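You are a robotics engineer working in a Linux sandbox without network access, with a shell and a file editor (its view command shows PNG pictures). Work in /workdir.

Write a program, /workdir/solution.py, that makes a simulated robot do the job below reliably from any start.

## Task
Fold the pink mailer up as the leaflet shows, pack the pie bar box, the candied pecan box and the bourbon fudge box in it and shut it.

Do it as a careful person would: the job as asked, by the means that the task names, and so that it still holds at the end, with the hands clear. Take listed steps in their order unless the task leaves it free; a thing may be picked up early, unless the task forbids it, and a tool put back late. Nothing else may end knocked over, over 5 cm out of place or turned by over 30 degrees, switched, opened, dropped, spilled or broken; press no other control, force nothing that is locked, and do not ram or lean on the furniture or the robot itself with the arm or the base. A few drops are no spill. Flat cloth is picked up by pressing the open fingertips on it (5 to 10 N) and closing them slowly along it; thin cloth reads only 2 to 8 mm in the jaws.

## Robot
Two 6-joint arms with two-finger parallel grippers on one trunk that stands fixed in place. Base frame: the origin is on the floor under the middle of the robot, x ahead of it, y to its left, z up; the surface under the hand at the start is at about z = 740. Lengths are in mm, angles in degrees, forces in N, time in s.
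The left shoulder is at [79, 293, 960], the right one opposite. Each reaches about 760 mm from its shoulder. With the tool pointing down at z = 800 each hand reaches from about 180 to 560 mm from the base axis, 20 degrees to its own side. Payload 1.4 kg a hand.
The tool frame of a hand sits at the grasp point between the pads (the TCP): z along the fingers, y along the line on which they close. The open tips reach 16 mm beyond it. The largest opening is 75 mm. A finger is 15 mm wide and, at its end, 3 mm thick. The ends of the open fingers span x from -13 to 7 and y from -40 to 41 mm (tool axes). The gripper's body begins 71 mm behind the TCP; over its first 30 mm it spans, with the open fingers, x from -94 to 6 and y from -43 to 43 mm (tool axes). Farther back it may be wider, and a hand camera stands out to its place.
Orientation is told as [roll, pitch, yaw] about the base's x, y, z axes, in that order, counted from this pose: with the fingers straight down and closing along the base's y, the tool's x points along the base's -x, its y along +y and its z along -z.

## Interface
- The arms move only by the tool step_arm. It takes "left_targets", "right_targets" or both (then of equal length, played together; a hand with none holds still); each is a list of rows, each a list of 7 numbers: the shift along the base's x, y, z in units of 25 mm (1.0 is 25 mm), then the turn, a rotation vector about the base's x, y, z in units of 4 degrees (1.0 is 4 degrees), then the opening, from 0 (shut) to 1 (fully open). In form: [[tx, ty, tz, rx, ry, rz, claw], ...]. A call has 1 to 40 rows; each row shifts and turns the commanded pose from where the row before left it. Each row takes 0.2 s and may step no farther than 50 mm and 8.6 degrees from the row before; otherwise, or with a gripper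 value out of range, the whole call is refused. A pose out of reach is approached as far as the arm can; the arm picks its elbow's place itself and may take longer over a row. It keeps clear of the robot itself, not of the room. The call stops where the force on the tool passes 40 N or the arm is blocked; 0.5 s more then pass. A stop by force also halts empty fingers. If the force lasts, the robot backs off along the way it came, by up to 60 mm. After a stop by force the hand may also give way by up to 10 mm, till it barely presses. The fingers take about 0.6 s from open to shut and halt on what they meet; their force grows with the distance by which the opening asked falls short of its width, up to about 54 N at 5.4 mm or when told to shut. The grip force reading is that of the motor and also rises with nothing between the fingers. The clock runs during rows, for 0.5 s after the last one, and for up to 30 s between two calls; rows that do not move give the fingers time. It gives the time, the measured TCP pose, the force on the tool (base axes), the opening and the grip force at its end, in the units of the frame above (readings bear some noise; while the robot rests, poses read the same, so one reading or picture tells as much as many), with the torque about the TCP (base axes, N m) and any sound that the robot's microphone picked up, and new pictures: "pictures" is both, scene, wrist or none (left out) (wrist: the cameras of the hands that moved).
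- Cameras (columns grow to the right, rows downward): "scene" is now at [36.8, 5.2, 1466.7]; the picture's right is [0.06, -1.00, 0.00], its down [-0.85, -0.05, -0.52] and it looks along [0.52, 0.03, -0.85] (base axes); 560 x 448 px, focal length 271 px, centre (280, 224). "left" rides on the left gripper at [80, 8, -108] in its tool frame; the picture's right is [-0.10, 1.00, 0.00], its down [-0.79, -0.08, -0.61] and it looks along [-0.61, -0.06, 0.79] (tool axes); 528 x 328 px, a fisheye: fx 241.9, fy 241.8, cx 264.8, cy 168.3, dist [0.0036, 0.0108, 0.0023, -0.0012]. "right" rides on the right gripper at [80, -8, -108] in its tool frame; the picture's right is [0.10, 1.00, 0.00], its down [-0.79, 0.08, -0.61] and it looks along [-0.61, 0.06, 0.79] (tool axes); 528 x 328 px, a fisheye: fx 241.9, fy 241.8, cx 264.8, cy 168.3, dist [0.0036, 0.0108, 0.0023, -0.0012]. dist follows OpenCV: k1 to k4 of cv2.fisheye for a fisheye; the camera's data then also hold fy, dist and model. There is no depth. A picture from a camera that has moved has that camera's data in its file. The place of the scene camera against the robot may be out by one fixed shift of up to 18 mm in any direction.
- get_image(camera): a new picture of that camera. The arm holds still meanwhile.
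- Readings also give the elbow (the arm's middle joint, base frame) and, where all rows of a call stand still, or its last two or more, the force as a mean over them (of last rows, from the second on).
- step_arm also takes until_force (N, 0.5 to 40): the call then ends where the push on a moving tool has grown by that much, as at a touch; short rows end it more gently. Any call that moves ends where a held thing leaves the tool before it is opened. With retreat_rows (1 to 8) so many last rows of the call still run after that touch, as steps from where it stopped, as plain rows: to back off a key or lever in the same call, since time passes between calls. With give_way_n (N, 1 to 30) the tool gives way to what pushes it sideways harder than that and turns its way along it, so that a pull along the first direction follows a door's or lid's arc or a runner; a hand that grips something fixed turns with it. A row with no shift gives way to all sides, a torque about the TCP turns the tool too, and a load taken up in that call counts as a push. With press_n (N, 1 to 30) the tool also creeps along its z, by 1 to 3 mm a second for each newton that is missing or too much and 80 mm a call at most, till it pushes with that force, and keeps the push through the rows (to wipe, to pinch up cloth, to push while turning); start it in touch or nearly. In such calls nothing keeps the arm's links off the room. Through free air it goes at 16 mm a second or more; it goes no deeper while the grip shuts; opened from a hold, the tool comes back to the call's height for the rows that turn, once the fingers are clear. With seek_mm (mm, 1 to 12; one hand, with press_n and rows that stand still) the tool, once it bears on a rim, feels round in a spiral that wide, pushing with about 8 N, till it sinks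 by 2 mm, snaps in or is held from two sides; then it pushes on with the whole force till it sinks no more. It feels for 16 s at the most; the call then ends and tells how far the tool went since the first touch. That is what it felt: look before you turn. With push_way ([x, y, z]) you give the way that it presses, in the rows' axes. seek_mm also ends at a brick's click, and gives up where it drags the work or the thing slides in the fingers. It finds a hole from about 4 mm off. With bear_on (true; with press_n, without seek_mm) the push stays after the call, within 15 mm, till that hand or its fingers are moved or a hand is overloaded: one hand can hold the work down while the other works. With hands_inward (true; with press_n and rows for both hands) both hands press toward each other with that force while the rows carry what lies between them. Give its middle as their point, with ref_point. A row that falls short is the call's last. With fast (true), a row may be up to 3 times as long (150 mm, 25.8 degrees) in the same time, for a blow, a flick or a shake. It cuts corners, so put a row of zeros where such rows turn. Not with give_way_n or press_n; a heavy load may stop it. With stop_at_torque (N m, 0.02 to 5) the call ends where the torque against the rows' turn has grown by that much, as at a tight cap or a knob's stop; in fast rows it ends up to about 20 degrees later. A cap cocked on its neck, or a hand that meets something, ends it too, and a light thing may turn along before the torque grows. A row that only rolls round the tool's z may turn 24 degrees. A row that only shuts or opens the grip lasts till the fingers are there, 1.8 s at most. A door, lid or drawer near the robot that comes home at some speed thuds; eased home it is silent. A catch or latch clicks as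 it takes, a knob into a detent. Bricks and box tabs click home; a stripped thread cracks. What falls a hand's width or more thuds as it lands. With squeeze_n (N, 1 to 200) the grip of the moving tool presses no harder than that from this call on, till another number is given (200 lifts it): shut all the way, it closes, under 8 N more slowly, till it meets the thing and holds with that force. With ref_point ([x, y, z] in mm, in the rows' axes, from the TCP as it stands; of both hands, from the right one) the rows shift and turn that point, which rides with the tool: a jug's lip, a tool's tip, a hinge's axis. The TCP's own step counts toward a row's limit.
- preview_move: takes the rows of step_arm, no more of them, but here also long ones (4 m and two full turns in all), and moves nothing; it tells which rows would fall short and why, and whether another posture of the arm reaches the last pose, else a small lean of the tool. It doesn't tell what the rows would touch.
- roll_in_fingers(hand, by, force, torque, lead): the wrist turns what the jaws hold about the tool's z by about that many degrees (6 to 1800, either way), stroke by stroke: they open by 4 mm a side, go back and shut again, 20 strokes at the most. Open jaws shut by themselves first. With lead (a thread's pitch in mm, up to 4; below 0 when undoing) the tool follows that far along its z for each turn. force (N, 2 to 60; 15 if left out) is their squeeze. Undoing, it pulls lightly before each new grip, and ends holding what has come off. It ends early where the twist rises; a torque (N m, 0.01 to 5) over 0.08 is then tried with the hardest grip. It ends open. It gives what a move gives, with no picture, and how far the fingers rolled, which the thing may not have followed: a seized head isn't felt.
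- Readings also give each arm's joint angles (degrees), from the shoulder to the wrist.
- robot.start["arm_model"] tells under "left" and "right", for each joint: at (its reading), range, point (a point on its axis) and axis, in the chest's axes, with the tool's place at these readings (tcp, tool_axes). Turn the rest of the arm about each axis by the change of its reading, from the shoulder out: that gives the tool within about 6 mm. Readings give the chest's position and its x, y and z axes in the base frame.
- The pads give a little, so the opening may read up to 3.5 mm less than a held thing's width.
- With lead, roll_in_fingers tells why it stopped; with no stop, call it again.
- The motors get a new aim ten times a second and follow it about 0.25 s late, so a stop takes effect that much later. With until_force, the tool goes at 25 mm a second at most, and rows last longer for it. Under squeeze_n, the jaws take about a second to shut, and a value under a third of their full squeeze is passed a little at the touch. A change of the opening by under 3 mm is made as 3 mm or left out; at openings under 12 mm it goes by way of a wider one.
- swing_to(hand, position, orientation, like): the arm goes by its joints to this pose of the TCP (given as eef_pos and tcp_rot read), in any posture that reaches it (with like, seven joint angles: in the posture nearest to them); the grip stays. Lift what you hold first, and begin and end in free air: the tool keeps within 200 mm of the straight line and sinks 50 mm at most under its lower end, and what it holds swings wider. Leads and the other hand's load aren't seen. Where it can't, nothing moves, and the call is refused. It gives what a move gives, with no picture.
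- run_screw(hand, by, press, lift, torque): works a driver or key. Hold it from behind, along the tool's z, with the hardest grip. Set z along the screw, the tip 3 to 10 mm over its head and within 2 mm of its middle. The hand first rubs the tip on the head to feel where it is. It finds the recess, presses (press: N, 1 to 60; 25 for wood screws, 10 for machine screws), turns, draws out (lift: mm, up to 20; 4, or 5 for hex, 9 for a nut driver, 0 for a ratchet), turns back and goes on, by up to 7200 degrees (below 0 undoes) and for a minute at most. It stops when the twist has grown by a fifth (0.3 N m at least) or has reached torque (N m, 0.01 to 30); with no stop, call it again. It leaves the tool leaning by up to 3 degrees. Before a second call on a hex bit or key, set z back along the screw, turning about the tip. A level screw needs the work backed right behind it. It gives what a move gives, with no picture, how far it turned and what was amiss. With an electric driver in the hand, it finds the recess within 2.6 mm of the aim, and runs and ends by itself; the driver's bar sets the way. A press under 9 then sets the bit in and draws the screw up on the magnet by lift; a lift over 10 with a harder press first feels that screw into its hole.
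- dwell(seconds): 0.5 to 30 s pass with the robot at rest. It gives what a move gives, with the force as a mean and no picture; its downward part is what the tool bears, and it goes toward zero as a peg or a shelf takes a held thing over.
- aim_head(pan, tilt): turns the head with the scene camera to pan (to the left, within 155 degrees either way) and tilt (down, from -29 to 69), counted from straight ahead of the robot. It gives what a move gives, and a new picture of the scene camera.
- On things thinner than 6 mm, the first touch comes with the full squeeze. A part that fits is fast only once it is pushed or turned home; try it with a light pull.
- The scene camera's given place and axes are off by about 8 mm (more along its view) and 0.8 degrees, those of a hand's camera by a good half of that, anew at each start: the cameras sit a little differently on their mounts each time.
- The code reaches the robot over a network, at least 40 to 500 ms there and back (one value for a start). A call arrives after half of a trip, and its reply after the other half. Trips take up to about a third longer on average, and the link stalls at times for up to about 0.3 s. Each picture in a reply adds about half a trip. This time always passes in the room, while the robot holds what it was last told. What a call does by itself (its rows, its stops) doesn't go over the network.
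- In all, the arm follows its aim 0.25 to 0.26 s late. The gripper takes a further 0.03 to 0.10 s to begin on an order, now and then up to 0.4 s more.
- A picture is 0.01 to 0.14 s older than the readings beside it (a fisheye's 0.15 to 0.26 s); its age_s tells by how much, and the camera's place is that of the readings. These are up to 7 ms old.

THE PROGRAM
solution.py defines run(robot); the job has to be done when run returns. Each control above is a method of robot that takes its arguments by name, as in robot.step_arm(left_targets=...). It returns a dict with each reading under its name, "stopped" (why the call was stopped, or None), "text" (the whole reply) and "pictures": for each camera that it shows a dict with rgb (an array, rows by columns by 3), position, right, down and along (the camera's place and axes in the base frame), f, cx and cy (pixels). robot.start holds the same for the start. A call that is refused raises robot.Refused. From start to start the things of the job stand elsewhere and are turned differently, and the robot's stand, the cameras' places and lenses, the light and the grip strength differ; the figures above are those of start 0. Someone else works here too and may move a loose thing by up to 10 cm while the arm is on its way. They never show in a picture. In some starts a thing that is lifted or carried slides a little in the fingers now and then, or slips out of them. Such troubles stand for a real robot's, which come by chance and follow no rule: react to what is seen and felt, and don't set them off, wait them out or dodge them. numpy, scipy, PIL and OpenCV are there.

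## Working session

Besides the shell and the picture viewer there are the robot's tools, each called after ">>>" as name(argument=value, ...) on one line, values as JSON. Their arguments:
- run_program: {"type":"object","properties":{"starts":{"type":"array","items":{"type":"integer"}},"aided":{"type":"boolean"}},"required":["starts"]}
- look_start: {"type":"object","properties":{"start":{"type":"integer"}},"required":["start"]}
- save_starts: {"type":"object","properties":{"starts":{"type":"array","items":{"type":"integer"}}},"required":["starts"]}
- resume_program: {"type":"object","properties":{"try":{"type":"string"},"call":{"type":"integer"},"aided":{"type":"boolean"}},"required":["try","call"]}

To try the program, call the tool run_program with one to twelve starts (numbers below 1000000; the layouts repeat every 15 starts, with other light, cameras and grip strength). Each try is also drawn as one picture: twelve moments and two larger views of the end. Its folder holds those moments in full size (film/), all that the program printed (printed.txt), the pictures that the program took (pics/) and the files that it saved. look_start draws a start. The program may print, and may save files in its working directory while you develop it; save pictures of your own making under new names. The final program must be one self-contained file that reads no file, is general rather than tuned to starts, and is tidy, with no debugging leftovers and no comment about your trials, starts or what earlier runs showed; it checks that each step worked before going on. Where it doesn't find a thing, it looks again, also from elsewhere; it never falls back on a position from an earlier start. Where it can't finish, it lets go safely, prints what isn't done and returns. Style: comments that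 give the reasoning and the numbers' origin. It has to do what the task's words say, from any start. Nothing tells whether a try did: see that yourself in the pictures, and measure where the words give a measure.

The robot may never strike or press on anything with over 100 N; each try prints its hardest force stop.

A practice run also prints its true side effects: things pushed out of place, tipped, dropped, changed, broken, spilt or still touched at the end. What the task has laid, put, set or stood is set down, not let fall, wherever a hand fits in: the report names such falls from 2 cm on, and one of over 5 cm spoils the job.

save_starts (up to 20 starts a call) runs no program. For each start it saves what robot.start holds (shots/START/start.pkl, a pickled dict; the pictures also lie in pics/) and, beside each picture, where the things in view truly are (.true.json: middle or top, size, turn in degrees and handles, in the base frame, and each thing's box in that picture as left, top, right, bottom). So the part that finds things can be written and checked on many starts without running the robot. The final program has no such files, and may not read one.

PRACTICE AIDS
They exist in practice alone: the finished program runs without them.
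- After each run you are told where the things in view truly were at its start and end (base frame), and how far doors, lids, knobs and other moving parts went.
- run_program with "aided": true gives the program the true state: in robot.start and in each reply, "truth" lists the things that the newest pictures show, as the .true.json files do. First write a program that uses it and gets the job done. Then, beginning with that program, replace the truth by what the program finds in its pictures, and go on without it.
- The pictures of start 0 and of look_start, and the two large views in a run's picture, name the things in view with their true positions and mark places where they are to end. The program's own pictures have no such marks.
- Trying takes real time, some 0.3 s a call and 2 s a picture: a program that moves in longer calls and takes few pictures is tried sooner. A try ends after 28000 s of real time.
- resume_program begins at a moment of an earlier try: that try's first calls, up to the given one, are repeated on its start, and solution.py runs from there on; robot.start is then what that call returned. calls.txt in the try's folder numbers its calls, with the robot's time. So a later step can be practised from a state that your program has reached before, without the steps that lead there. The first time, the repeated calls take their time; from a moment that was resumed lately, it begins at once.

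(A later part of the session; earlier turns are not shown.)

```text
truly, parts that move: pink mailer right front ear turns from 90 (shut) to 0 (open) degrees: -0 at the start, -67.9 to 166.1 on the way, 89.6 at the end; pink mailer right wall top turns from 90 (shut) to 0 (open) degrees: 0 at the start, -0.1 to 99.4 on the way, 82.9 at the end; pink mailer right inner wall turns from 90 (shut) to 0 (open) degrees: 0 at the start, -0.1 to 112.9 on the way, 96.3 at the end; pink mailer right outer wall turns from 90 (shut) to 0 (open) degrees: 0 at the start, -0.1 to 90.4 on the way, 89.6 at the end; pink mailer left front ear turns from 90 (shut) to 0 (open) degrees: -0 at the start, -67.9 to 166 on the way, 89.6 at the end; pink mailer front wall turns from 90 (shut) to 0 (open) degrees: 0 at the start, 0 to 159 on the way, 89.2 at the end; pink mailer right back ear turns from 90 (shut) to 0 (open) degrees: 0 at the start, -56.7 to 158.1 on the way, 89.6 at the end; pink mailer left outer wall turns from 90 (shut) to 0 (open) degrees: 0 at the start, 0 to 90.4 on the way, 89.6 at the end
  ! 48 lower:993 stopped in row 8 (right hand): the force on the tool changed by as much as was asked; the commanded 
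  ! 289 lower:993 stopped in row 8 (left hand): the force on the tool changed by as much as was asked; the commanded p
  ! 301 lower:993 stopped in row 8 (left hand): the force on the tool changed by as much as was asked; the commanded p
  ! 317 lower:993 stopped in row 8 (right hand): the force on the tool changed by as much as was asked; the commanded

start 211: the program ran to its end; ended at 998 s after 349 calls; force stops 0; side effects: none; picture: runs/092_start211/film.png
truly, at the start (base frame, mm): pink mailer middle [386.0, 111.0, 741.0], turned -154.0 degrees; pie bar box middle [444.0, 466.0, 750.0], turned -123.0 degrees; pink mailer inside top [388.0, 107.0, 743.0], turned -154.0 degrees; candied pecan box middle [369.0, 318.0, 750.0], turned 156.0 degrees; bourbon fudge box middle [318.0, -193.0, 750.0], turned 99.0 degrees; pink mailer right back ear middle [311.0, -30.0, 741.0], turned to 0.0 degrees (shut 90.0, open 0.0); pink mailer right wall top middle [233.0, 37.0, 741.0], turned to -0.0 degrees (shut 90.0, open 0.0); pink mailer right outer wall middle [264.0, 52.0, 741.0], turned to -0.0 degrees (shut 90.0, open 0.0); pink mailer right inner wall middle [202.0, 23.0, 741.0], turned to -0.0 degrees (shut 90.0, open 0.0); pink mailer right lid wing middle [364.0, -111.0, 741.0], turned to 0.0 degrees (shut 90.0, open 0.0); pink mailer back wall middle [427.0, 24.0, 741.0], turned to -0.0 degrees (shut 90.0, open 0.0); pink mailer front wall middle [345.0, 197.0, 741.0], turned to 0.0 degrees (shut 90.0, open 0.0); pink mailer right front ear middle [229.0, 140.0, 741.0], turned to -0.0 degrees (shut 90.0, open 0.0); pink mailer left front ear middle [461.0, 251.0, 741.0], turned to -0.0 degrees (shut 90.0, open 0.0); pink mailer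 lid middle [468.0, -60.0, 741.0], turned to -0.0 degrees (shut 90.0, open 0.0); pink mailer left outer wall middle [508.0, 169.0, 741.0], turned to 0.0 degrees (shut 90.0, open 0.0)
truly, at the end (base frame, mm): pink mailer front wall middle [398.0, 101.0, 773.0], turned to 89.2 degrees (shut 90.0, open 0.0); pink mailer lid middle [401.0, 36.0, 802.0], turned to 90.9 degrees (shut 90.0, open 0.0); pink mailer left wall top middle [501.0, 42.0, 805.0], turned to 82.8 degrees (shut 90.0, open 0.0); pink mailer right wall top middle [301.0, 31.0, 805.0], turned to 83.2 degrees (shut 90.0, open 0.0); pink mailer back wall middle [405.0, -27.0, 773.0], turned to 91.2 degrees (shut 90.0, open 0.0); pink mailer left inner wall middle [498.0, 42.0, 774.0], turned to 96.5 degrees (shut 90.0, open 0.0); pink mailer right inner wall middle [305.0, 31.0, 774.0], turned to 96.1 degrees (shut 90.0, open 0.0); pink mailer left outer wall middle [505.0, 42.0, 773.0], turned to 89.6 degrees (shut 90.0, open 0.0); pink mailer right outer wall middle [298.0, 31.0, 773.0], turned to 89.6 degrees (shut 90.0, open 0.0)
truly, parts that move: pink mailer right back ear turns from 90 (shut) to 0 (open) degrees: 0 at the start, -40.7 to 152.9 on the way, 89.6 at the end; pink mailer right wall top turns from 90 (shut) to 0 (open) degrees: -0 at the start, -0 to 98.8 on the way, 83.2 at the end; pink mailer right outer wall turns from 90 (shut) to 0 (open) degrees: -0 at the start, -0.1 to 90.4 on the way, 89.6 at the end; pink mailer right inner wall turns from 90 (shut) to 0 (open) degrees: -0 at the start, -0 to 111.8 on the way, 96.1 at the end; pink mailer right lid wing turns from 90 (shut) to 0 (open) degrees: 0 at the start, 0 to 172 on the way, 95.1 at the end; pink mailer back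 wall turns from 90 (shut) to 0 (open) degrees: -0 at the start, -2.5 to 151.8 on the way, 91.2 at the end; pink mailer front wall turns from 90 (shut) to 0 (open) degrees: 0 at the start, 0 to 159.6 on the way, 89.2 at the end; pink mailer right front ear turns from 90 (shut) to 0 (open) degrees: -0 at the start, -71.6 to 166.6 on the way, 89.6 at the end
  ! 36 lower:993 stopped in row 8 (right hand): the force on the tool changed by as much as was asked; the commanded 
  ! 290 lower:993 stopped in row 8 (left hand): the force on the tool changed by as much as was asked; the commanded p
  ! 318 lower:993 stopped in row 8 (right hand): the force on the tool changed by as much as was asked; the commanded

start 215: the program ran to its end; ended at 1025 s after 340 calls; force stops 0; side effects: none; picture: runs/092_start215/film.png
truly, at the start (base frame, mm): pink mailer middle [470.0, 65.0, 741.0], turned -56.0 degrees; pie bar box middle [444.0, 399.0, 750.0], turned -75.0 degrees; pink mailer inside top [474.0, 67.0, 743.0], turned -56.0 degrees; candied pecan box middle [618.0, 373.0, 750.0], turned 65.0 degrees; bourbon fudge box middle [423.0, -327.0, 750.0], turned -136.0 degrees; pink mailer left inner wall middle [356.0, 234.0, 741.0], turned to 0.0 degrees (shut 90.0, open 0.0); pink mailer left wall top middle [375.0, 205.0, 741.0], turned to 0.0 degrees (shut 90.0, open 0.0); pink mailer left outer wall middle [395.0, 176.0, 741.0], turned to 0.0 degrees (shut 90.0, open 0.0); pink mailer front wall middle [391.0, 11.0, 741.0], turned to 0.0 degrees (shut 90.0, open 0.0); pink mailer left back ear middle [476.0, 224.0, 741.0], turned to 0.0 degrees (shut 90.0, open 0.0); pink mailer right front ear middle [464.0, -95.0, 741.0], turned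 to -0.0 degrees (shut 90.0, open 0.0); pink mailer left front ear middle [320.0, 118.0, 741.0], turned to -0.0 degrees (shut 90.0, open 0.0); pink mailer left lid wing middle [563.0, 267.0, 741.0], turned to 0.0 degrees (shut 90.0, open 0.0); pink mailer right outer wall middle [546.0, -47.0, 741.0], turned to 0.0 degrees (shut 90.0, open 0.0); pink mailer back wall middle [550.0, 118.0, 741.0], turned to -0.0 degrees (shut 90.0, open 0.0); pink mailer right wall top middle [566.0, -76.0, 741.0], turned to 0.0 degrees (shut 90.0, open 0.0)
truly, at the end (base frame, mm): pink mailer front wall middle [399.0, 95.0, 773.0], turned to 89.2 degrees (shut 90.0, open 0.0); pink mailer lid middle [404.0, 30.0, 802.0], turned to 90.9 degrees (shut 90.0, open 0.0); pink mailer left wall top middle [504.0, 37.0, 805.0], turned to 84.5 degrees (shut 90.0, open 0.0); pink mailer right wall top middle [304.0, 24.0, 805.0], turned to 83.0 degrees (shut 90.0, open 0.0); pink mailer back wall middle [408.0, -33.0, 773.0], turned to 91.2 degrees (shut 90.0, open 0.0); pink mailer left inner wall middle [500.0, 37.0, 774.0], turned to 94.8 degrees (shut 90.0, open 0.0); pink mailer right inner wall middle [308.0, 24.0, 774.0], turned to 96.3 degrees (shut 90.0, open 0.0); pink mailer left outer wall middle [507.0, 38.0, 773.0], turned to 89.6 degrees (shut 90.0, open 0.0); pink mailer right outer wall middle [301.0, 24.0, 773.0], turned to 89.6 degrees (shut 90.0, open 0.0)
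truly, parts that move: pink mailer left inner wall turns from 90 (shut) to 0 (open) degrees: 0 at the start, 0 to 107.5 on the way, 94.8 at the end; pink mailer left wall top turns from 90 (shut) to 0 (open) degrees: 0 at the start, -0.1 to 99.5 on the way, 84.5 at the end; pink mailer left outer wall turns from 90 (shut) to 0 (open) degrees: 0 at the start, 0 to 90.4 on the way, 89.6 at the end; pink mailer front wall turns from 90 (shut) to 0 (open) degrees: 0 at the start, 0 to 157.9 on the way, 89.2 at the end; pink mailer left back ear turns from 90 (shut) to 0 (open) degrees: 0 at the start, -39.5 to 157.5 on the way, 89.6 at the end; pink mailer right front ear turns from 90 (shut) to 0 (open) degrees: -0 at the start, -65.1 to 165.8 on the way, 89.6 at the end; pink mailer left front ear turns from 90 (shut) to 0 (open) degrees: -0 at the start, -65.1 to 166 on the way, 89.6 at the end; pink mailer left lid wing turns from 90 (shut) to 0 (open) degrees: 0 at the start, 0 to 172 on the way, 95.1 at the end
  ! 25 lower:993 stopped in row 8 (right hand): the force on the tool changed by as much as was asked; the commanded 
  ! 283 lower:993 stopped in row 8 (left hand): the force on the tool changed by as much as was asked; the commanded p
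  ! 295 lower:993 stopped in row 8 (left hand): the force on the tool changed by as much as was asked; the commanded p
  ! 311 lower:993 stopped in row 8 (right hand): the force on the tool changed by as much as was asked; the commanded

start 216: the program ran to its end; ended at 1077 s after 371 calls; force stops 0; side effects: none; picture: runs/092_start216/film.png
truly, at the start (base frame, mm): pink mailer middle [335.0, -20.0, 741.0], turned 25.0 degrees; pie bar box middle [303.0, 427.0, 750.0], turned 164.0 degrees; pink mailer inside top [334.0, -16.0, 743.0], turned 25.0 degrees; candied pecan box middle [474.0, 373.0, 750.0], turned -135.0 degrees; bourbon fudge box middle [305.0, -387.0, 750.0], turned -121.0 degrees; pink mailer right lid wing middle [360.0, 202.0, 741.0], turned to 0.0 degrees (shut 90.0, open 0.0); pink mailer left outer wall middle [213.0, -77.0, 741.0], turned to -0.0 degrees (shut 90.0, open 0.0); pink mailer left wall top middle [181.0, -91.0, 741.0], turned to -0.0 degrees (shut 90.0, open 0.0); pink mailer left front ear middle [258.0, -159.0, 741.0], turned to -0.0 degrees (shut 90.0, open 0.0); pink mailer left back ear middle [179.0, 12.0, 741.0], turned to 0.0 degrees (shut 90.0, open 0.0); pink mailer right back ear middle [413.0, 120.0, 741.0], turned to 0.0 degrees (shut 90.0, open 0.0); pink mailer front wall middle [375.0, -106.0, 741.0], turned to 0.0 degrees (shut 90.0, open 0.0); pink mailer lid middle [256.0, 152.0, 741.0], turned to -0.0 degrees (shut 90.0, open 0.0); pink mailer left inner wall middle [150.0, -106.0, 741.0], turned to -0.0 degrees (shut 90.0, open 0.0); pink mailer back wall middle [295.0, 67.0, 741.0], turned to -0.0 degrees (shut 90.0, open 0.0); pink mailer tuck flap middle [218.0, 234.0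, 741.0], turned to -0.0 degrees (shut 90.0, open 0.0)
truly, at the end (base frame, mm): pink mailer front wall middle [396.0, 103.0, 773.0], turned to 89.2 degrees (shut 90.0, open 0.0); pink mailer lid middle [403.0, 38.0, 802.0], turned to 91.0 degrees (shut 90.0, open 0.0); pink mailer left wall top middle [503.0, 49.0, 805.0], turned to 86.6 degrees (shut 90.0, open 0.0); pink mailer right wall top middle [303.0, 28.0, 805.0], turned to 83.7 degrees (shut 90.0, open 0.0); pink mailer back wall middle [410.0, -25.0, 773.0], turned to 91.1 degrees (shut 90.0, open 0.0); pink mailer right lid wing middle [314.0, 29.0, 779.0], turned to 95.0 degrees (shut 90.0, open 0.0); pink mailer left inner wall middle [499.0, 49.0, 774.0], turned to 92.7 degrees (shut 90.0, open 0.0); pink mailer left outer wall middle [506.0, 49.0, 773.0], turned to 89.6 degrees (shut 90.0, open 0.0); pink mailer right inner wall middle [307.0, 28.0, 774.0], turned to 95.6 degrees (shut 90.0, open 0.0); pink mailer right outer wall middle [300.0, 27.0, 773.0], turned to 89.6 degrees (shut 90.0, open 0.0); leaflet middle [771.0, 125.0, 873.0], turned -77.0 degrees
truly, parts that move: pink mailer right lid wing turns from 90 (shut) to 0 (open) degrees: 0 at the start, -0.2 to 172 on the way, 95 at the end; pink mailer left outer wall turns from 90 (shut) to 0 (open) degrees: -0 at the start, -0 to 90.4 on the way, 89.6 at the end; pink mailer left wall top turns from 90 (shut) to 0 (open) degrees: -0 at the start, -0.1 to 99.6 on the way, 86.6 at the end; pink mailer left front ear turns from 90 (shut) to 0 (open) degrees: -0 at the start, -65.7 to 166.9 on the way, 89.6 at the end; pink mailer left back ear turns from 90 (shut) to 0 (open) degrees: 0 at the start, -64 to 162 on the way, 89.6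 at the end; pink mailer right back ear turns from 90 (shut) to 0 (open) degrees: 0 at the start, -64 to 160.2 on the way, 89.9 at the end; pink mailer front wall turns from 90 (shut) to 0 (open) degrees: 0 at the start, 0 to 158.2 on the way, 89.2 at the end; pink mailer lid turns from 90 (shut) to 0 (open) degrees: -0 at the start, -48.4 to 91 on the way, 91 at the end
  FAILED 34 park['candied pecan'] FAILED the good is not in the hand, or it met something
  ! 47 lower:993 stopped in row 8 (left hand): the force on the tool changed by as much as was asked; the commanded p
  ! 313 lower:993 stopped in row 8 (left hand): the force on the tool changed by as much as was asked; the commanded p
  ! 326 lower:993 stopped in row 8 (left hand): the force on the tool changed by as much as was asked; the commanded p
  ! 343 lower:993 stopped in row 8 (right hand): the force on the tool changed by as much as was asked; the commanded

start 217: the program ran to its end; ended at 971 s after 346 calls; force stops 0; side effects: none; picture: runs/092_start217/film.png
truly, at the start (base frame, mm): pink mailer middle [439.0, 204.0, 741.0], turned -107.0 degrees; pie bar box middle [289.0, 406.0, 750.0], turned -24.0 degrees; pink mailer inside top [442.0, 203.0, 743.0], turned -107.0 degrees; candied pecan box middle [604.0, 510.0, 750.0], turned -102.0 degrees; bourbon fudge box middle [612.0, -178.0, 750.0], turned 111.0 degrees; pink mailer right inner wall middle [377.0, 9.0, 741.0], turned to 0.0 degrees (shut 90.0, open 0.0); pink mailer right wall top middle [388.0, 42.0, 741.0], turned to 0.0 degrees (shut 90.0, open 0.0); pink mailer right front ear middle [310.0, 110.0, 741.0], turned to -0.0 degrees (shut 90.0, open 0.0); pink mailer right outer wall middle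 [398.0, 75.0, 741.0], turned to 0.0 degrees (shut 90.0, open 0.0); pink mailer front wall middle [348.0, 233.0, 741.0], turned to 0.0 degrees (shut 90.0, open 0.0); pink mailer right back ear middle [490.0, 53.0, 741.0], turned to 0.0 degrees (shut 90.0, open 0.0); pink mailer left front ear middle [387.0, 355.0, 741.0], turned to -0.0 degrees (shut 90.0, open 0.0); pink mailer left outer wall middle [479.0, 333.0, 741.0], turned to 0.0 degrees (shut 90.0, open 0.0); pink mailer left wall top middle [490.0, 366.0, 741.0], turned to 0.0 degrees (shut 90.0, open 0.0); pink mailer right lid wing middle [586.0, 37.0, 741.0], turned to 0.0 degrees (shut 90.0, open 0.0); pink mailer back wall middle [530.0, 176.0, 741.0], turned to -0.0 degrees (shut 90.0, open 0.0)
truly, at the end (base frame, mm): pink mailer front wall middle [392.0, 105.0, 773.0], turned to 89.2 degrees (shut 90.0, open 0.0); pink mailer lid middle [398.0, 40.0, 802.0], turned to 90.9 degrees (shut 90.0, open 0.0); pink mailer left wall top middle [497.0, 50.0, 805.0], turned to 83.7 degrees (shut 90.0, open 0.0); pink mailer right wall top middle [298.0, 31.0, 805.0], turned to 82.3 degrees (shut 90.0, open 0.0); pink mailer back wall middle [403.0, -22.0, 773.0], turned to 91.2 degrees (shut 90.0, open 0.0); pink mailer left inner wall middle [493.0, 50.0, 774.0], turned to 95.6 degrees (shut 90.0, open 0.0); pink mailer left outer wall middle [501.0, 50.0, 773.0], turned to 89.6 degrees (shut 90.0, open 0.0); pink mailer right inner wall middle [301.0, 32.0, 774.0], turned to 97.0 degrees (shut 90.0, open 0.0); pink mailer right outer wall middle [294.0, 31.0, 773.0], turned to 89.6 degrees (shut 90.0, open 0.0)
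truly, parts that move: pink mailer right inner wall turns from 90 (shut) to 0 (open) degrees: 0 at the start, 0 to 110.7 on the way, 97 at the end; pink mailer right wall top turns from 90 (shut) to 0 (open) degrees: 0 at the start, 0 to 99.3 on the way, 82.3 at the end; pink mailer right front ear turns from 90 (shut) to 0 (open) degrees: -0 at the start, -66.7 to 166.6 on the way, 89.6 at the end; pink mailer right outer wall turns from 90 (shut) to 0 (open) degrees: 0 at the start, -0.1 to 90.4 on the way, 89.6 at the end; pink mailer front wall turns from 90 (shut) to 0 (open) degrees: 0 at the start, 0 to 158.6 on the way, 89.2 at the end; pink mailer right back ear turns from 90 (shut) to 0 (open) degrees: 0 at the start, -60.5 to 157.4 on the way, 89.7 at the end; pink mailer left front ear turns from 90 (shut) to 0 (open) degrees: -0 at the start, -66.7 to 165 on the way, 89.6 at the end; pink mailer left outer wall turns from 90 (shut) to 0 (open) degrees: 0 at the start, -0.2 to 90.4 on the way, 89.6 at the end
  ! 25 lower:993 stopped in row 8 (right hand): the force on the tool changed by as much as was asked; the commanded 
  ! 286 lower:993 stopped in row 8 (left hand): the force on the tool changed by as much as was asked; the commanded p
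  ! 299 lower:993 stopped in row 8 (left hand): the force on the tool changed by as much as was asked; the commanded p
  ! 316 lower:993 stopped in row 8 (right hand): the force on the tool changed by as much as was asked; the commanded

start 218: the program ran to its end; ended at 1086 s after 377 calls; force stops 1, the hardest at 40 N; side effects: none; picture: runs/092_start218/film.png
truly, at the start (base frame, mm): pink mailer middle [437.0, -52.0, 741.0], turned -42.0 degrees; pie bar box middle [237.0, 274.0, 750.0], turned 157.0 degrees; pink mailer inside top [440.0, -49.0, 743.0], turned -42.0 degrees; candied pecan box middle [506.0, 309.0, 750.0], turned 3.0 degrees; bourbon fudge box middle [277.0, -392.0, 750.0], turned -134.0 degrees; pink mailer left inner wall middle [285.0, 84.0, 741.0], turned to 0.0 degrees (shut 90.0, open 0.0); pink mailer left wall top middle [310.0, 61.0, 741.0], turned to 0.0 degrees (shut 90.0, open 0.0); pink mailer left outer wall middle [336.0, 38.0, 741.0], turned to 0.0 degrees (shut 90.0, open 0.0); pink mailer left back ear middle [404.0, 104.0, 741.0], turned to 0.0 degrees (shut 90.0, open 0.0); pink mailer left front ear middle [278.0, -37.0, 741.0], turned to -0.0 degrees (shut 90.0, open 0.0); pink mailer left lid wing middle [478.0, 167.0, 741.0], turned to 0.0 degrees (shut 90.0, open 0.0); pink mailer front wall middle [374.0, -123.0, 741.0], turned to 0.0 degrees (shut 90.0, open 0.0); pink mailer back wall middle [501.0, 19.0, 741.0], turned to -0.0 degrees (shut 90.0, open 0.0); pink mailer right front ear middle [470.0, -208.0, 741.0], turned to -0.0 degrees (shut 90.0, open 0.0); pink mailer lid middle [563.0, 89.0, 741.0], turned to 0.0 degrees (shut 90.0, open 0.0); pink mailer right outer wall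 middle [538.0, -142.0, 741.0], turned to 0.0 degrees (shut 90.0, open 0.0)
truly, at the end (base frame, mm): pink mailer front wall middle [389.0, 98.0, 773.0], turned to 89.2 degrees (shut 90.0, open 0.0); pink mailer tuck flap middle [390.0, 95.0, 772.0], turned to 88.7 degrees (shut 90.0, open 0.0); pink mailer lid middle [395.0, 34.0, 802.0], turned to 90.9 degrees (shut 90.0, open 0.0); pink mailer left wall top middle [495.0, 42.0, 805.0], turned to 83.2 degrees (shut 90.0, open 0.0); pink mailer right wall top middle [295.0, 25.0, 805.0], turned to 82.1 degrees (shut 90.0, open 0.0); pink mailer back wall middle [400.0, -29.0, 773.0], turned to 91.2 degrees (shut 90.0, open 0.0); pink mailer right lid wing middle [305.0, 26.0, 779.0], turned to 94.4 degrees (shut 90.0, open 0.0); pink mailer left inner wall middle [491.0, 42.0, 774.0], turned to 96.1 degrees (shut 90.0, open 0.0); pink mailer left outer wall middle [498.0, 43.0, 773.0], turned to 89.6 degrees (shut 90.0, open 0.0); pink mailer right inner wall middle [299.0, 26.0, 774.0], turned to 97.1 degrees (shut 90.0, open 0.0); pink mailer right outer wall middle [292.0, 25.0, 773.0], turned to 89.6 degrees (shut 90.0, open 0.0)
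truly, parts that move: pink mailer left inner wall turns from 90 (shut) to 0 (open) degrees: 0 at the start, 0 to 105.5 on the way, 96.1 at the end; pink mailer left wall top turns from 90 (shut) to 0 (open) degrees: 0 at the start, -0.1 to 99.8 on the way, 83.2 at the end; pink mailer left outer wall turns from 90 (shut) to 0 (open) degrees: 0 at the start, 0 to 90.4 on the way, 89.6 at the end; pink mailer left back ear turns from 90 (shut) to 0 (open) degrees: 0 at the start, -55.2 to 154.7 on the way, 89.6 at the end; pink mailer left front ear turns from 90 (shut) to 0 (open) degrees: -0 at the start, -47.4 to 159 on the way, 89.6 at the end; pink mailer left lid wing turns from 90 (shut) to 0 (open) degrees: 0 at the start, -0.1 to 172 on the way, 94.7 at the end; pink mailer front wall turns from 90 (shut) to 0 (open) degrees: 0 at the start, 0 to 152.1 on the way, 89.2 at the end; pink mailer back wall turns from 90 (shut) to 0 (open) degrees: -0 at the start, -0.6 to 155.7 on the way, 91.2 at the end
  FAILED 23 park['bourbon fudge'] FAILED the good is not in the hand, or it met something
  ! 36 lower:993 stopped in row 8 (right hand): the force on the tool changed by as much as was asked; the commanded 
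  ! 47 lower:993 stopped in row 8 (left hand): the force on the tool changed by as much as was asked; the commanded p
  ! 58 lower:993 stopped in row 8 (left hand): the force on the tool changed by as much as was asked; the commanded p
  ! 72 drag:1095 stopped in row 26 (left hand): the force on the tool passed its limit at 40 N (the readings are from
  FAILED 72 drag[] FAILED stopped in row 26 (left hand): the force on the tool passed its limit 
  ! 320 lower:993 stopped in row 8 (left hand): the force on the tool changed by as much as was asked; the commanded p
  ! 332 lower:993 stopped in row 8 (left hand): the force on the tool changed by as much as was asked; the commanded p
  ! 348 lower:993 stopped in row 8 (right hand): the force on the tool changed by as much as was asked; the commanded

start 219: the program ran to its end; ended at 1169 s after 371 calls; force stops 0; side effects: none; picture: runs/092_start219/film.png
truly, at the start (base frame, mm): pink mailer middle [412.0, -146.0, 741.0], turned -37.0 degrees; pie bar box middle [375.0, 321.0, 750.0], turned 17.0 degrees; pink mailer inside top [414.0, -143.0, 743.0], turned -37.0 degrees; candied pecan box middle [476.0, 441.0, 750.0], turned -13.0 degrees; bourbon fudge box middle [409.0, -345.0, 750.0], turned 44.0 degrees; pink mailer front wall middle [354.0, -222.0, 741.0], turned to 0.0 degrees (shut 90.0, open 0.0); pink mailer left front ear middle [252.0, -144.0, 741.0], turned to -0.0 degrees (shut 90.0, open 0.0); pink mailer left outer wall middle [304.0, -65.0, 741.0], turned to 0.0 degrees (shut 90.0, open 0.0); pink mailer left back ear middle [366.0, 6.0, 741.0], turned to 0.0 degrees (shut 90.0, open 0.0); pink mailer left lid wing middle [434.0, 75.0, 741.0], turned to 0.0 degrees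 (shut 90.0, open 0.0); pink mailer left wall top middle [276.0, -44.0, 741.0], turned to 0.0 degrees (shut 90.0, open 0.0); pink mailer right front ear middle [458.0, -299.0, 741.0], turned to -0.0 degrees (shut 90.0, open 0.0); pink mailer back wall middle [469.0, -70.0, 741.0], turned to -0.0 degrees (shut 90.0, open 0.0); pink mailer left inner wall middle [249.0, -24.0, 741.0], turned to 0.0 degrees (shut 90.0, open 0.0); pink mailer right outer wall middle [520.0, -228.0, 741.0], turned to 0.0 degrees (shut 90.0, open 0.0); pink mailer right wall top middle [547.0, -249.0, 741.0], turned to 0.0 degrees (shut 90.0, open 0.0)
truly, at the end (base frame, mm): pink mailer front wall middle [394.0, 104.0, 773.0], turned to 89.2 degrees (shut 90.0, open 0.0); pink mailer tuck flap middle [394.0, 101.0, 772.0], turned to 88.7 degrees (shut 90.0, open 0.0); pink mailer lid middle [401.0, 40.0, 802.0], turned to 90.9 degrees (shut 90.0, open 0.0); pink mailer left wall top middle [500.0, 50.0, 805.0], turned to 84.5 degrees (shut 90.0, open 0.0); pink mailer right wall top middle [301.0, 30.0, 805.0], turned to 83.4 degrees (shut 90.0, open 0.0); pink mailer left inner wall middle [497.0, 50.0, 774.0], turned to 94.8 degrees (shut 90.0, open 0.0); pink mailer back wall middle [407.0, -23.0, 773.0], turned to 91.2 degrees (shut 90.0, open 0.0); pink mailer left outer wall middle [504.0, 51.0, 773.0], turned to 89.6 degrees (shut 90.0, open 0.0); pink mailer right inner wall middle [305.0, 30.0, 774.0], turned to 95.9 degrees (shut 90.0, open 0.0); pink mailer right outer wall middle [298.0, 30.0, 773.0], turned to 89.6 degrees (shut 90.0, open 0.0)
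truly, parts that move: pink mailer front wall turns from 90 (shut) to 0 (open) degrees: 0 at the start, 0 to 158.9 on the way, 89.2 at the end; pink mailer left front ear turns from 90 (shut) to 0 (open) degrees: -0 at the start, -69.2 to 164.9 on the way, 89.6 at the end; pink mailer left outer wall turns from 90 (shut) to 0 (open) degrees: 0 at the start, -0.1 to 90.4 on the way, 89.6 at the end; pink mailer left back ear turns from 90 (shut) to 0 (open) degrees: 0 at the start, -34.1 to 152.1 on the way, 89.6 at the end; pink mailer left lid wing turns from 90 (shut) to 0 (open) degrees: 0 at the start, 0 to 172 on the way, 95.4 at the end; pink mailer left wall top turns from 90 (shut) to 0 (open) degrees: 0 at the start, -0.2 to 99.6 on the way, 84.5 at the end; pink mailer right front ear turns from 90 (shut) to 0 (open) degrees: -0 at the start, -69.2 to 166.6 on the way, 89.6 at the end; pink mailer back wall turns from 90 (shut) to 0 (open) degrees: -0 at the start, -2.5 to 150.1 on the way, 91.2 at the end
  ! 25 lower:993 stopped in row 8 (right hand): the force on the tool changed by as much as was asked; the commanded 
  ! 36 lower:993 stopped in row 8 (left hand): the force on the tool changed by as much as was asked; the commanded p
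  ! 324 lower:993 stopped in row 8 (left hand): the force on the tool changed by as much as was asked; the commanded p
  ! 341 lower:993 stopped in row 8 (right hand): the force on the tool changed by as much as was asked; the commanded

start 220: the program ran to its end; ended at 1018 s after 336 calls; force stops 0; side effects: none; picture: runs/092_start220/film.png
truly, at the start (base frame, mm): pink mailer middle [403.0, 2.0, 741.0], turned -95.0 degrees; pie bar box middle [452.0, 451.0, 750.0], turned -39.0 degrees; pink mailer inside top [407.0, 2.0, 743.0], turned -95.0 degrees; candied pecan box middle [526.0, 282.0, 750.0], turned -170.0 degrees; bourbon fudge box middle [488.0, -385.0, 750.0], turned -78.0 degrees; pink mailer right front ear middle [297.0, -117.0, 741.0], turned to -0.0 degrees (shut 90.0, open 0.0); pink mailer front wall middle [308.0, 11.0, 741.0], turned to 0.0 degrees (shut 90.0, open 0.0); pink mailer left front ear middle [321.0, 139.0, 741.0], turned to -0.0 degrees (shut 90.0, open 0.0); pink mailer right outer wall middle [390.0, -132.0, 741.0], turned to 0.0 degrees (shut 90.0, open 0.0); pink mailer right wall top middle [387.0, -167.0, 741.0], turned to 0.0 degrees (shut 90.0, open 0.0); pink mailer right inner wall middle [384.0, -201.0, 741.0], turned to 0.0 degrees (shut 90.0, open 0.0); pink mailer left wall top middle [418.0, 171.0, 741.0], turned to 0.0 degrees (shut 90.0, open 0.0); pink mailer left outer wall middle [415.0, 137.0, 741.0], turned to 0.0 degrees (shut 90.0, open 0.0); pink mailer left inner wall middle [421.0, 205.0, 741.0], turned to 0.0 degrees (shut 90.0, open 0.0); pink mailer right back ear middle [485.0, -135.0, 741.0], turned to 0.0 degrees (shut 90.0, open 0.0); pink mailer back wall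 middle [498.0, -7.0, 741.0], turned to -0.0 degrees (shut 90.0, open 0.0)
truly, at the end (base frame, mm): pink mailer front wall middle [395.0, 109.0, 773.0], turned to 89.2 degrees (shut 90.0, open 0.0); pink mailer lid middle [401.0, 45.0, 802.0], turned to 90.9 degrees (shut 90.0, open 0.0); pink mailer left wall top middle [501.0, 54.0, 805.0], turned to 81.7 degrees (shut 90.0, open 0.0); pink mailer right wall top middle [301.0, 36.0, 805.0], turned to 81.7 degrees (shut 90.0, open 0.0); pink mailer left inner wall middle [497.0, 54.0, 774.0], turned to 97.5 degrees (shut 90.0, open 0.0); pink mailer back wall middle [407.0, -18.0, 773.0], turned to 91.2 degrees (shut 90.0, open 0.0); pink mailer left outer wall middle [504.0, 55.0, 773.0], turned to 89.6 degrees (shut 90.0, open 0.0); pink mailer right inner wall middle [305.0, 36.0, 774.0], turned to 97.6 degrees (shut 90.0, open 0.0); pink mailer right outer wall middle [298.0, 36.0, 773.0], turned to 89.6 degrees (shut 90.0, open 0.0)
truly, parts that move: pink mailer right front ear turns from 90 (shut) to 0 (open) degrees: -0 at the start, -66.2 to 167 on the way, 89.6 at the end; pink mailer front wall turns from 90 (shut) to 0 (open) degrees: 0 at the start, 0 to 158.2 on the way, 89.2 at the end; pink mailer left front ear turns from 90 (shut) to 0 (open) degrees: -0 at the start, -66.2 to 165.7 on the way, 89.6 at the end; pink mailer right outer wall turns from 90 (shut) to 0 (open) degrees: 0 at the start, -0.2 to 90.4 on the way, 89.6 at the end; pink mailer right wall top turns from 90 (shut) to 0 (open) degrees: 0 at the start, 0 to 99.5 on the way, 81.7 at the end; pink mailer right inner wall turns from 90 (shut) to 0 (open) degrees: 0 at the start, 0 to 109.9 on the way, 97.6 at the end; pink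 mailer left wall top turns from 90 (shut) to 0 (open) degrees: 0 at the start, 0 to 99.4 on the way, 81.7 at the end; pink mailer left outer wall turns from 90 (shut) to 0 (open) degrees: 0 at the start, -0.1 to 90.4 on the way, 89.6 at the end
  ! 25 lower:993 stopped in row 8 (right hand): the force on the tool changed by as much as was asked; the commanded 
  ! 279 lower:993 stopped in row 8 (left hand): the force on the tool changed by as much as was asked; the commanded p
  ! 291 lower:993 stopped in row 8 (left hand): the force on the tool changed by as much as was asked; the commanded p
  ! 307 lower:993 stopped in row 8 (right hand): the force on the tool changed by as much as was asked; the commanded

start 221: the program ran to its end; ended at 1298 s after 404 calls; force stops 6, the hardest at 47 N; side effects: none; picture: runs/092_start221/film.png
truly, at the start (base frame, mm): pink mailer middle [459.0, 104.0, 741.0], turned -45.0 degrees; pie bar box middle [402.0, 491.0, 750.0], turned 166.0 degrees; pink mailer inside top [462.0, 106.0, 743.0], turned -45.0 degrees; candied pecan box middle [571.0, 464.0, 750.0], turned 81.0 degrees; bourbon fudge box middle [499.0, -405.0, 750.0], turned 1.0 degrees; pink mailer front wall middle [392.0, 36.0, 741.0], turned to 0.0 degrees (shut 90.0, open 0.0); pink mailer left front ear middle [302.0, 128.0, 741.0], turned to -0.0 degrees (shut 90.0, open 0.0); pink mailer right front ear middle [483.0, -54.0, 741.0], turned to -0.0 degrees (shut 90.0, open 0.0); pink mailer left outer wall middle [364.0, 199.0, 741.0], turned to 0.0 degrees (shut 90.0, open 0.0); pink mailer left wall top middle [339.0, 224.0, 741.0], turned to 0.0 degrees (shut 90.0, open 0.0); pink mailer right outer wall middle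 [554.0, 8.0, 741.0], turned to 0.0 degrees (shut 90.0, open 0.0); pink mailer left inner wall middle [315.0, 248.0, 741.0], turned to 0.0 degrees (shut 90.0, open 0.0); pink mailer right wall top middle [579.0, -17.0, 741.0], turned to 0.0 degrees (shut 90.0, open 0.0); pink mailer back wall middle [527.0, 171.0, 741.0], turned to -0.0 degrees (shut 90.0, open 0.0); pink mailer right inner wall middle [603.0, -41.0, 741.0], turned to 0.0 degrees (shut 90.0, open 0.0); pink mailer left back ear middle [435.0, 261.0, 741.0], turned to 0.0 degrees (shut 90.0, open 0.0)
truly, at the end (base frame, mm): pink mailer middle [435.0, 9.0, 741.0], turned -88.0 degrees; pie bar box middle [402.0, 491.0, 750.0], turned 166.0 degrees; pink mailer inside top [439.0, 9.0, 743.0], turned -88.0 degrees; candied pecan box middle [571.0, 464.0, 750.0], turned 81.0 degrees; bourbon fudge box middle [397.0, -405.0, 750.0], turned 91.0 degrees; pink mailer right inner wall middle [440.0, -120.0, 824.0], turned to 51.6 degrees (shut 90.0, open 0.0); pink mailer right wall top middle [441.0, -134.0, 794.0], turned to 17.5 degrees (shut 90.0, open 0.0); pink mailer left inner wall middle [428.0, 213.0, 742.0], turned to -0.0 degrees (shut 90.0, open 0.0); pink mailer left lid wing middle [547.0, 129.0, 857.0], turned to 0.1 degrees (shut 90.0, open 0.0); pink mailer right lid wing middle [555.0, -102.0, 857.0], turned to 0.1 degrees (shut 90.0, open 0.0); pink mailer left wall top middle [429.0, 179.0, 742.0], turned to 0.0 degrees (shut 90.0, open 0.0); pink mailer right outer wall middle [440.0, -114.0, 766.0], turned to 51.5 degrees (shut 90.0, open 0.0); pink mailer right front ear middle [398.0, -93.0, 776.0], turned to 88.5 degrees (shut 90.0, open 0.0); pink mailer left front ear middle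 [390.0, 103.0, 776.0], turned to 99.7 degrees (shut 90.0, open 0.0); pink mailer left back ear middle [482.0, 118.0, 780.0], turned to 76.5 degrees (shut 90.0, open 0.0); pink mailer left outer wall middle [430.0, 144.0, 742.0], turned to 0.1 degrees (shut 90.0, open 0.0)
truly, parts that move: pink mailer front wall turns from 90 (shut) to 0 (open) degrees: 0 at the start, -0.1 to 158.7 on the way, 80 at the end; pink mailer left front ear turns from 90 (shut) to 0 (open) degrees: -0 at the start, -69.3 to 170.9 on the way, 99.7 at the end; pink mailer right front ear turns from 90 (shut) to 0 (open) degrees: -0 at the start, -69.3 to 167.3 on the way, 88.5 at the end; pink mailer left outer wall turns from 90 (shut) to 0 (open) degrees: 0 at the start, 0 to 0.8 on the way, 0.1 at the end; pink mailer left wall top turns from 90 (shut) to 0 (open) degrees: 0 at the start, 0 to 0.2 on the way, 0 at the end; pink mailer right outer wall turns from 90 (shut) to 0 (open) degrees: 0 at the start, 0 to 91.1 on the way, 51.5 at the end; pink mailer left inner wall turns from 90 (shut) to 0 (open) degrees: 0 at the start, 0 to 0 on the way, -0 at the end; pink mailer right wall top turns from 90 (shut) to 0 (open) degrees: 0 at the start, 0 to 36.9 on the way, 17.5 at the end
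  ! 25 lower:993 stopped in row 8 (right hand): the force on the tool changed by as much as was asked; the commanded 
  ! 187 roll_side:1450 stopped in row 9 (right hand): the force on the tool passed its limit at 41 N (the readings are from
  FAILED 187 roll_side[-1] FAILED stopped in row 9 (right hand): the force on the tool passed its limit 
  ! 188 withdraw:877 right hand out of reach, approached as far as the arm can: row 1 (row 1: the arm can't take that pos
  ! 228 right_back_wall:1407 stopped in row 18 (right hand): the force on the tool passed its limit at 40 N (the readings are fro
  FAILED 228 roll_side[-1] FAILED stopped in row 18 (right hand): the force on the tool passed its limit
  ! 250 roll_side:1450 stopped in row 8 (right hand): the force on the tool passed its limit at 42 N (the readings are from
  FAILED 250 roll_side[-1] FAILED stopped in row 8 (right hand): the force on the tool passed its limit 
  ! 251 withdraw:877 right hand out of reach, approached as far as the arm can: row 1 (row 1: the arm can't take that pos
  ! 292 roll_side:1450 stopped in row 9 (right hand): the force on the tool passed its limit at 43 N (the readings are from
  FAILED 292 roll_side[-1] FAILED stopped in row 9 (right hand): the force on the tool passed its limit 
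  ! 293 withdraw:877 right hand out of reach, approached as far as the arm can: row 1 (row 1: the arm can't take that pos
  ! 334 roll_side:1450 stopped in row 8 (right hand): the force on the tool passed its limit at 41 N (the readings are from
  FAILED 334 roll_side[-1] FAILED stopped in row 8 (right hand): the force on the tool passed its limit 
  ! 335 withdraw:877 right hand out of reach, approached as far as the arm can: row 1 (row 1: the arm can't take that pos
  ! 376 roll_side:1450 stopped in row 9 (right hand): the force on the tool passed its limit at 47 N (the readings are from
  FAILED 376 roll_side[-1] FAILED stopped in row 9 (right hand): the force on the tool passed its limit 
  ! 377 withdraw:877 right hand out of reach, approached as far as the arm can: row 1 (row 1: the arm can't take that pos
Not done: folding the mailer, packing the pie bar box, packing the candied pecan box, packing the bourbon fudge box, shutting the lid (roll_side -1 did not work).

start 222: the program ran to its end; ended at 1300 s after 404 calls; force stops 0; side effects: none; picture: runs/092_start222/film.png
truly, at the start (base frame, mm): pink mailer middle [363.0, -15.0, 741.0], turned -134.0 degrees; pie bar box middle [307.0, 307.0, 750.0], turned -144.0 degrees; pink mailer inside top [366.0, -18.0, 743.0], turned -134.0 degrees; candied pecan box middle [537.0, 256.0, 750.0], turned 6.0 degrees; bourbon fudge box middle [426.0, -349.0, 750.0], turned 167.0 degrees; pink mailer left front ear middle [384.0, 143.0, 741.0], turned to -0.0 degrees (shut 90.0, open 0.0); pink mailer left outer wall middle [456.0, 83.0, 741.0], turned to 0.0 degrees (shut 90.0, open 0.0); pink mailer front wall middle [294.0, 51.0, 741.0], turned to 0.0 degrees (shut 90.0, open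 0.0); pink mailer left wall top middle [480.0, 108.0, 741.0], turned to 0.0 degrees (shut 90.0, open 0.0); pink mailer left inner wall middle [504.0, 133.0, 741.0], turned to 0.0 degrees (shut 90.0, open 0.0); pink mailer right outer wall middle [270.0, -113.0, 741.0], turned to 0.0 degrees (shut 90.0, open 0.0); pink mailer right wall top middle [246.0, -138.0, 741.0], turned to 0.0 degrees (shut 90.0, open 0.0); pink mailer right front ear middle [206.0, -43.0, 741.0], turned to -0.0 degrees (shut 90.0, open 0.0); pink mailer right inner wall middle [222.0, -163.0, 741.0], turned to 0.0 degrees (shut 90.0, open 0.0); pink mailer right back ear middle [343.0, -173.0, 741.0], turned to 0.0 degrees (shut 90.0, open 0.0); pink mailer left back ear middle [520.0, 13.0, 741.0], turned to 0.0 degrees (shut 90.0, open 0.0)
truly, at the end (base frame, mm): pink mailer middle [387.0, -5.0, 741.0], turned -95.0 degrees; pie bar box middle [389.0, 28.0, 753.0], turned -95.0 degrees; pink mailer inside top [391.0, -5.0, 743.0], turned -95.0 degrees; candied pecan box middle [501.0, 408.0, 750.0], turned 89.0 degrees; bourbon fudge box middle [375.0, -419.0, 750.0], turned -91.0 degrees; pink mailer right lid wing middle [451.0, -99.0, 872.0], turned to 96.1 degrees (shut 90.0, open 0.0); pink mailer left lid wing middle [465.0, 79.0, 872.0], turned to 95.4 degrees (shut 90.0, open 0.0); pink mailer right wall top middle [379.0, -105.0, 805.0], turned to 83.8 degrees (shut 90.0, open 0.0); pink mailer left wall top middle [395.0, 95.0, 805.0], turned to 82.7 degrees (shut 90.0, open 0.0); pink mailer right outer wall middle [379.0, -108.0, 773.0], turned to 89.6 degrees (shut 90.0, open 0.0); pink mailer left outer wall middle [395.0, 99.0, 773.0], turned to 89.6 degrees (shut 90.0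, open 0.0); pink mailer right inner wall middle [379.0, -101.0, 774.0], turned to 95.5 degrees (shut 90.0, open 0.0); pink mailer left inner wall middle [394.0, 91.0, 774.0], turned to 96.6 degrees (shut 90.0, open 0.0); pink mailer tuck flap middle [496.0, -13.0, 944.0], turned to 43.1 degrees (shut 90.0, open 0.0); pink mailer lid middle [478.0, -12.0, 861.0], turned to -24.5 degrees (shut 90.0, open 0.0); pink mailer front wall middle [323.0, 0.0, 773.0], turned to 89.8 degrees (shut 90.0, open 0.0)
truly, parts that move: pink mailer left front ear turns from 90 (shut) to 0 (open) degrees: -0 at the start, -65.6 to 166 on the way, 89.6 at the end; pink mailer left outer wall turns from 90 (shut) to 0 (open) degrees: 0 at the start, -0.1 to 90.4 on the way, 89.6 at the end; pink mailer front wall turns from 90 (shut) to 0 (open) degrees: 0 at the start, 0 to 157.4 on the way, 89.8 at the end; pink mailer left wall top turns from 90 (shut) to 0 (open) degrees: 0 at the start, 0 to 99.2 on the way, 82.7 at the end; pink mailer left inner wall turns from 90 (shut) to 0 (open) degrees: 0 at the start, 0 to 106.6 on the way, 96.6 at the end; pink mailer right outer wall turns from 90 (shut) to 0 (open) degrees: 0 at the start, -0.2 to 90.4 on the way, 89.6 at the end; pink mailer right wall top turns from 90 (shut) to 0 (open) degrees: 0 at the start, -1.2 to 99.5 on the way, 83.8 at the end; pink mailer right front ear turns from 90 (shut) to 0 (open) degrees: -0 at the start, -65.6 to 166.4 on the way, 89.6 at the end
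  ! 25 lower:993 stopped in row 8 (right hand): the force on the tool changed by as much as was asked; the commanded 
  ! 36 lower:993 stopped in row 7 (left hand): the force on the tool changed by as much as was asked; the commanded p
  FAILED 299 pack['pie bar'] FAILED the pie bar box is not where it was
  ! 309 rake:949 right hand out of reach, approached as far as the arm can: row 28 (row 28: the arm is stretched; sho
  ! 310 rake:951 right hand out of reach, approached as far as the arm can: row 1 (row 1: the arm is stretched; short
  ! 322 lower:993 stopped in row 8 (left hand): the force on the tool changed by as much as was asked; the commanded p
  FAILED 336 pack['candied pecan'] FAILED the candied pecan box is not to be seen
  FAILED 347 pack['candied pecan'] FAILED the candied pecan box is not where it was
  FAILED 363 pack['candied pecan'] FAILED the candied pecan box is not to be seen
  FAILED 377 pack['candied pecan'] FAILED the candied pecan box is not to be seen
  FAILED 390 pack['candied pecan'] FAILED the candied pecan box is not to be seen
  ! 400 pick:962 left hand out of reach, approached as far as the arm can: row 5 (row 5: joint 4 at its end (1 is at 
  FAILED 400 pack['candied pecan'] FAILED out of reach
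  ! 402 withdraw:878 left hand out of reach, approached as far as the arm can: row 1 (row 1: joint 4 at its end (1 is at 
Not done: packing the candied pecan box, packing the bourbon fudge box, shutting the lid (pack candied pecan did not work).
```

```bash
cd /workdir && grep -n "^==\|^--\|packed\|FAILED" runs/092_start222/trace.txt | cut -c1-230 | tail -42
```

```text
243:== 192 carry[] M[428,-3,0] fr86 ba95 tu44 Lfe88 Lbe83 Rfe88 Rbe85 Rou20 | m0.83 e[-2,-0,-1]
271:== 217 roll_side[-1] M[426,-3,0] fr86 ba95 tu44 Lfe88 Lbe83 Rfe88 Rbe85 Rou90 Rto83 Rin96 | m0.88 e[-0,0,-1]
282:== 225 crease_side[1] M[425,-1,0] fr86 ba95 tu44 Lfe88 Lbe82 Lou20 Rfe88 Rbe85 Rou90 Rto83 Rin96 | m0.93 e[0,-1,-0]
307:== 247 roll_side[1] M[428,-2,0] fr90 ba95 tu44 Lfe88 Lbe82 Lou90 Lto82 Lin98 Rfe88 Rbe85 Rou90 Rto83 Rin96 | m0.89 e[-0,0,-0] Lto+7
318:== 255 carry[] M[383,-3,4] fr91 ba95 tu44 Lfe88 Lbe82 Lou90 Lto82 Lin98 Rfe88 Rbe85 Rou90 Rto83 Rin96 | m0.90 e[1,1,-1] Lto+10
332:== 266 fold_wing[1] M[384,-3,4] fr91 ba90 tu44 Lfe88 Lbe82 Lwi96 Lou90 Lto82 Lin97 Rfe88 Rbe85 Rou90 Rto84 Rin96 | m0.88 e[-0,0,-1] Lou+6 Lto+11
343:== 274 carry[] M[381,-5,-3] fr91 ba90 tu44 Lfe88 Lbe82 Lwi96 Lou90 Lto82 Lin97 Rfe88 Rbe85 Rou90 Rto84 Rin96 | m0.86 e[1,0,-1] Lou+6 Lto+12
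356:== 284 fold_wing[-1] M[379,-3,-3] fr91 ba90 tu44 Lfe88 Lbe82 Lwi95 Lou90 Lto82 Lin97 Rfe88 Rbe85 Rwi96 Rou90 Rto84 Rin96 | m0.89 e[1,2,-1] Lou+7 Lto+12
369:== 294 open_lid M[387,-5,-5] fr91 ba89 li-24 tu43 Lfe88 Lbe82 Lwi95 Lou90 Lto83 Lin97 Rfe88 Rbe85 Rwi96 Rou90 Rto84 Rin96 | m0.84 e[2,0,0] Lou+6 Lto+13
374:-- 298 goods pie [384,408,2]e[5,-0,2] can [507,414,180]e[6,6,1] bou [380,-414,0]e[6,6,1]
376:  FAILED 299 pack['pie bar'] FAILED the pie bar box is not where it was
383:== 303 pack['pie bar'] FAILED M[387,-5,-5] fr90 ba89 li-24 tu43 Lfe88 Lbe82 Lwi95 Lou90 Lto83 Lin97 Rfe88 Rbe85 Rwi96 Rou90 Rto84 Rin96 | m0.85 e[1,2,0] Lou+7 Lto+13 Rto+7
384:303   packed pie T[-44,411,10,5]t0 can T[78,421,10,4]t0 bou T[24,-413,10,4]t0
389:-- 307 goods pie [381,406,-7]e[2,-2,-7] can [508,414,184]e[8,6,5] bou [380,-414,0]e[5,5,1]
399:== 312 park['pie bar'] M[387,-5,-5] fr90 ba89 li-24 tu43 Lfe88 Lbe82 Lwi95 Lou90 Lto83 Lin97 Rfe88 Rbe85 Rwi96 Rou90 Rto84 Rin96 | m0.86 e[1,1,0] Lou+7 Lto+13 Rto+7 Rin+6
404:-- 316 goods pie [382,407,2]e[3,-1,2] can [507,414,176]e[6,6,-3] bou [380,-414,0]e[6,6,1]
416:== 324 pack['pie bar'] M[387,-5,-5] fr90 ba89 li-24 tu43 Lfe88 Lbe82 Lwi95 Lou90 Lto83 Lin97 Rfe88 Rbe85 Rwi96 Rou90 Rto84 Rin96 | m0.87 e[2,2,-0] Lou+7 Lto+14 Rto+7 Rin+7
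417:324   packed pie T[-1,33,13,0]t0[0,32,0] can T[78,421,10,4]t0 bou T[24,-413,10,4]t0
430:-- 336 goods can NONE bou [382,-412,2]e[7,7,3]
431:  FAILED 336 pack['candied pecan'] FAILED the candied pecan box is not to be seen
436:== 338 pack['candied pecan'] FAILED M[387,-5,-5] fr90 ba89 li-24 tu43 Lfe88 Lbe82 Lwi95 Lou90 Lto83 Lin97 Rfe88 Rbe85 Rwi96 Rou90 Rto84 Rin96 | m0.85 e[1,2,0] Lou+10 Lto+13 Rin+7
437:338   packed pie T[-1,33,13,0]t0[0,32,0] can T[78,421,10,4]t0 bou T[24,-413,10,4]t0
446:-- 346 goods can [501,514,104]e[0,106,-75] bou [381,-413,0]e[6,6,1]
448:  FAILED 347 pack['candied pecan'] FAILED the candied pecan box is not where it was
455:== 351 pack['candied pecan'] FAILED M[387,-5,-5] fr90 ba89 li-24 tu43 Lfe88 Lbe82 Lwi95 Lou90 Lto83 Lin97 Rfe88 Rbe85 Rwi96 Rou90 Rto84 Rin96 | m0.84 e[2,2,0] Lou+8 Lto+15 Rin+8
456:351   packed pie T[-1,33,13,0]t0[0,32,0] can T[78,421,10,4]t0 bou T[24,-413,10,4]t0
469:-- 363 goods can NONE bou [382,-412,0]e[7,7,1]
470:  FAILED 363 pack['candied pecan'] FAILED the candied pecan box is not to be seen
475:== 365 pack['candied pecan'] FAILED M[387,-5,-5] fr90 ba89 li-24 tu43 Lfe88 Lbe82 Lwi95 Lou90 Lto83 Lin97 Rfe88 Rbe85 Rwi96 Rou90 Rto84 Rin96 | m0.87 e[2,2,0] Lou+8 Lto+15 Rin+8
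476:365   packed pie T[-1,33,13,0]t0[0,32,0] can T[78,421,10,4]t0 bou T[24,-413,10,4]t0
489:-- 377 goods can NONE bou [381,-414,-2]e[6,5,-1]
490:  FAILED 377 pack['candied pecan'] FAILED the candied pecan box is not to be seen
494:== 378 pack['candied pecan'] FAILED M[387,-5,-5] fr90 ba89 li-24 tu43 Lfe88 Lbe82 Lwi95 Lou90 Lto83 Lin97 Rfe88 Rbe85 Rwi96 Rou90 Rto84 Rin96 | m0.84 e[3,1,-0] Lou+7 Lto+15 Rin+8
495:378   packed pie T[-1,33,13,0]t0[0,32,0] can T[78,421,10,4]t0 bou T[24,-413,10,4]t0
508:-- 390 goods can NONE bou [382,-413,0]e[8,6,1]
509:  FAILED 390 pack['candied pecan'] FAILED the candied pecan box is not to be seen
513:== 391 pack['candied pecan'] FAILED M[387,-5,-5] fr90 ba89 li-24 tu43 Lfe88 Lbe82 Lwi95 Lou90 Lto83 Lin97 Rfe88 Rbe85 Rwi96 Rou90 Rto84 Rin96 | m0.84 e[2,1,0] Lou+11 Lto+15 Rin+9
514:391   packed pie T[-1,33,13,0]t0[0,32,0] can T[78,421,10,4]t0 bou T[24,-413,10,4]t0
523:-- 399 goods can [501,518,110]e[-0,110,-69] bou [381,-412,0]e[6,7,1]
526:  FAILED 400 pack['candied pecan'] FAILED out of reach
534:== 404 pack['candied pecan'] FAILED M[387,-5,-5] fr90 ba89 li-24 tu43 Lfe88 Lbe82 Lwi95 Lou90 Lto83 Lin97 Rfe88 Rbe85 Rwi96 Rou90 Rto84 Rin96 | m0.81 e[1,0,0] Lwi+9 Lou+9 Lto+15 Rin+9
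535:404   packed pie T[-1,33,13,0]t0[0,32,0] can T[78,421,10,4]t0 bou T[24,-413,10,4]t0
```

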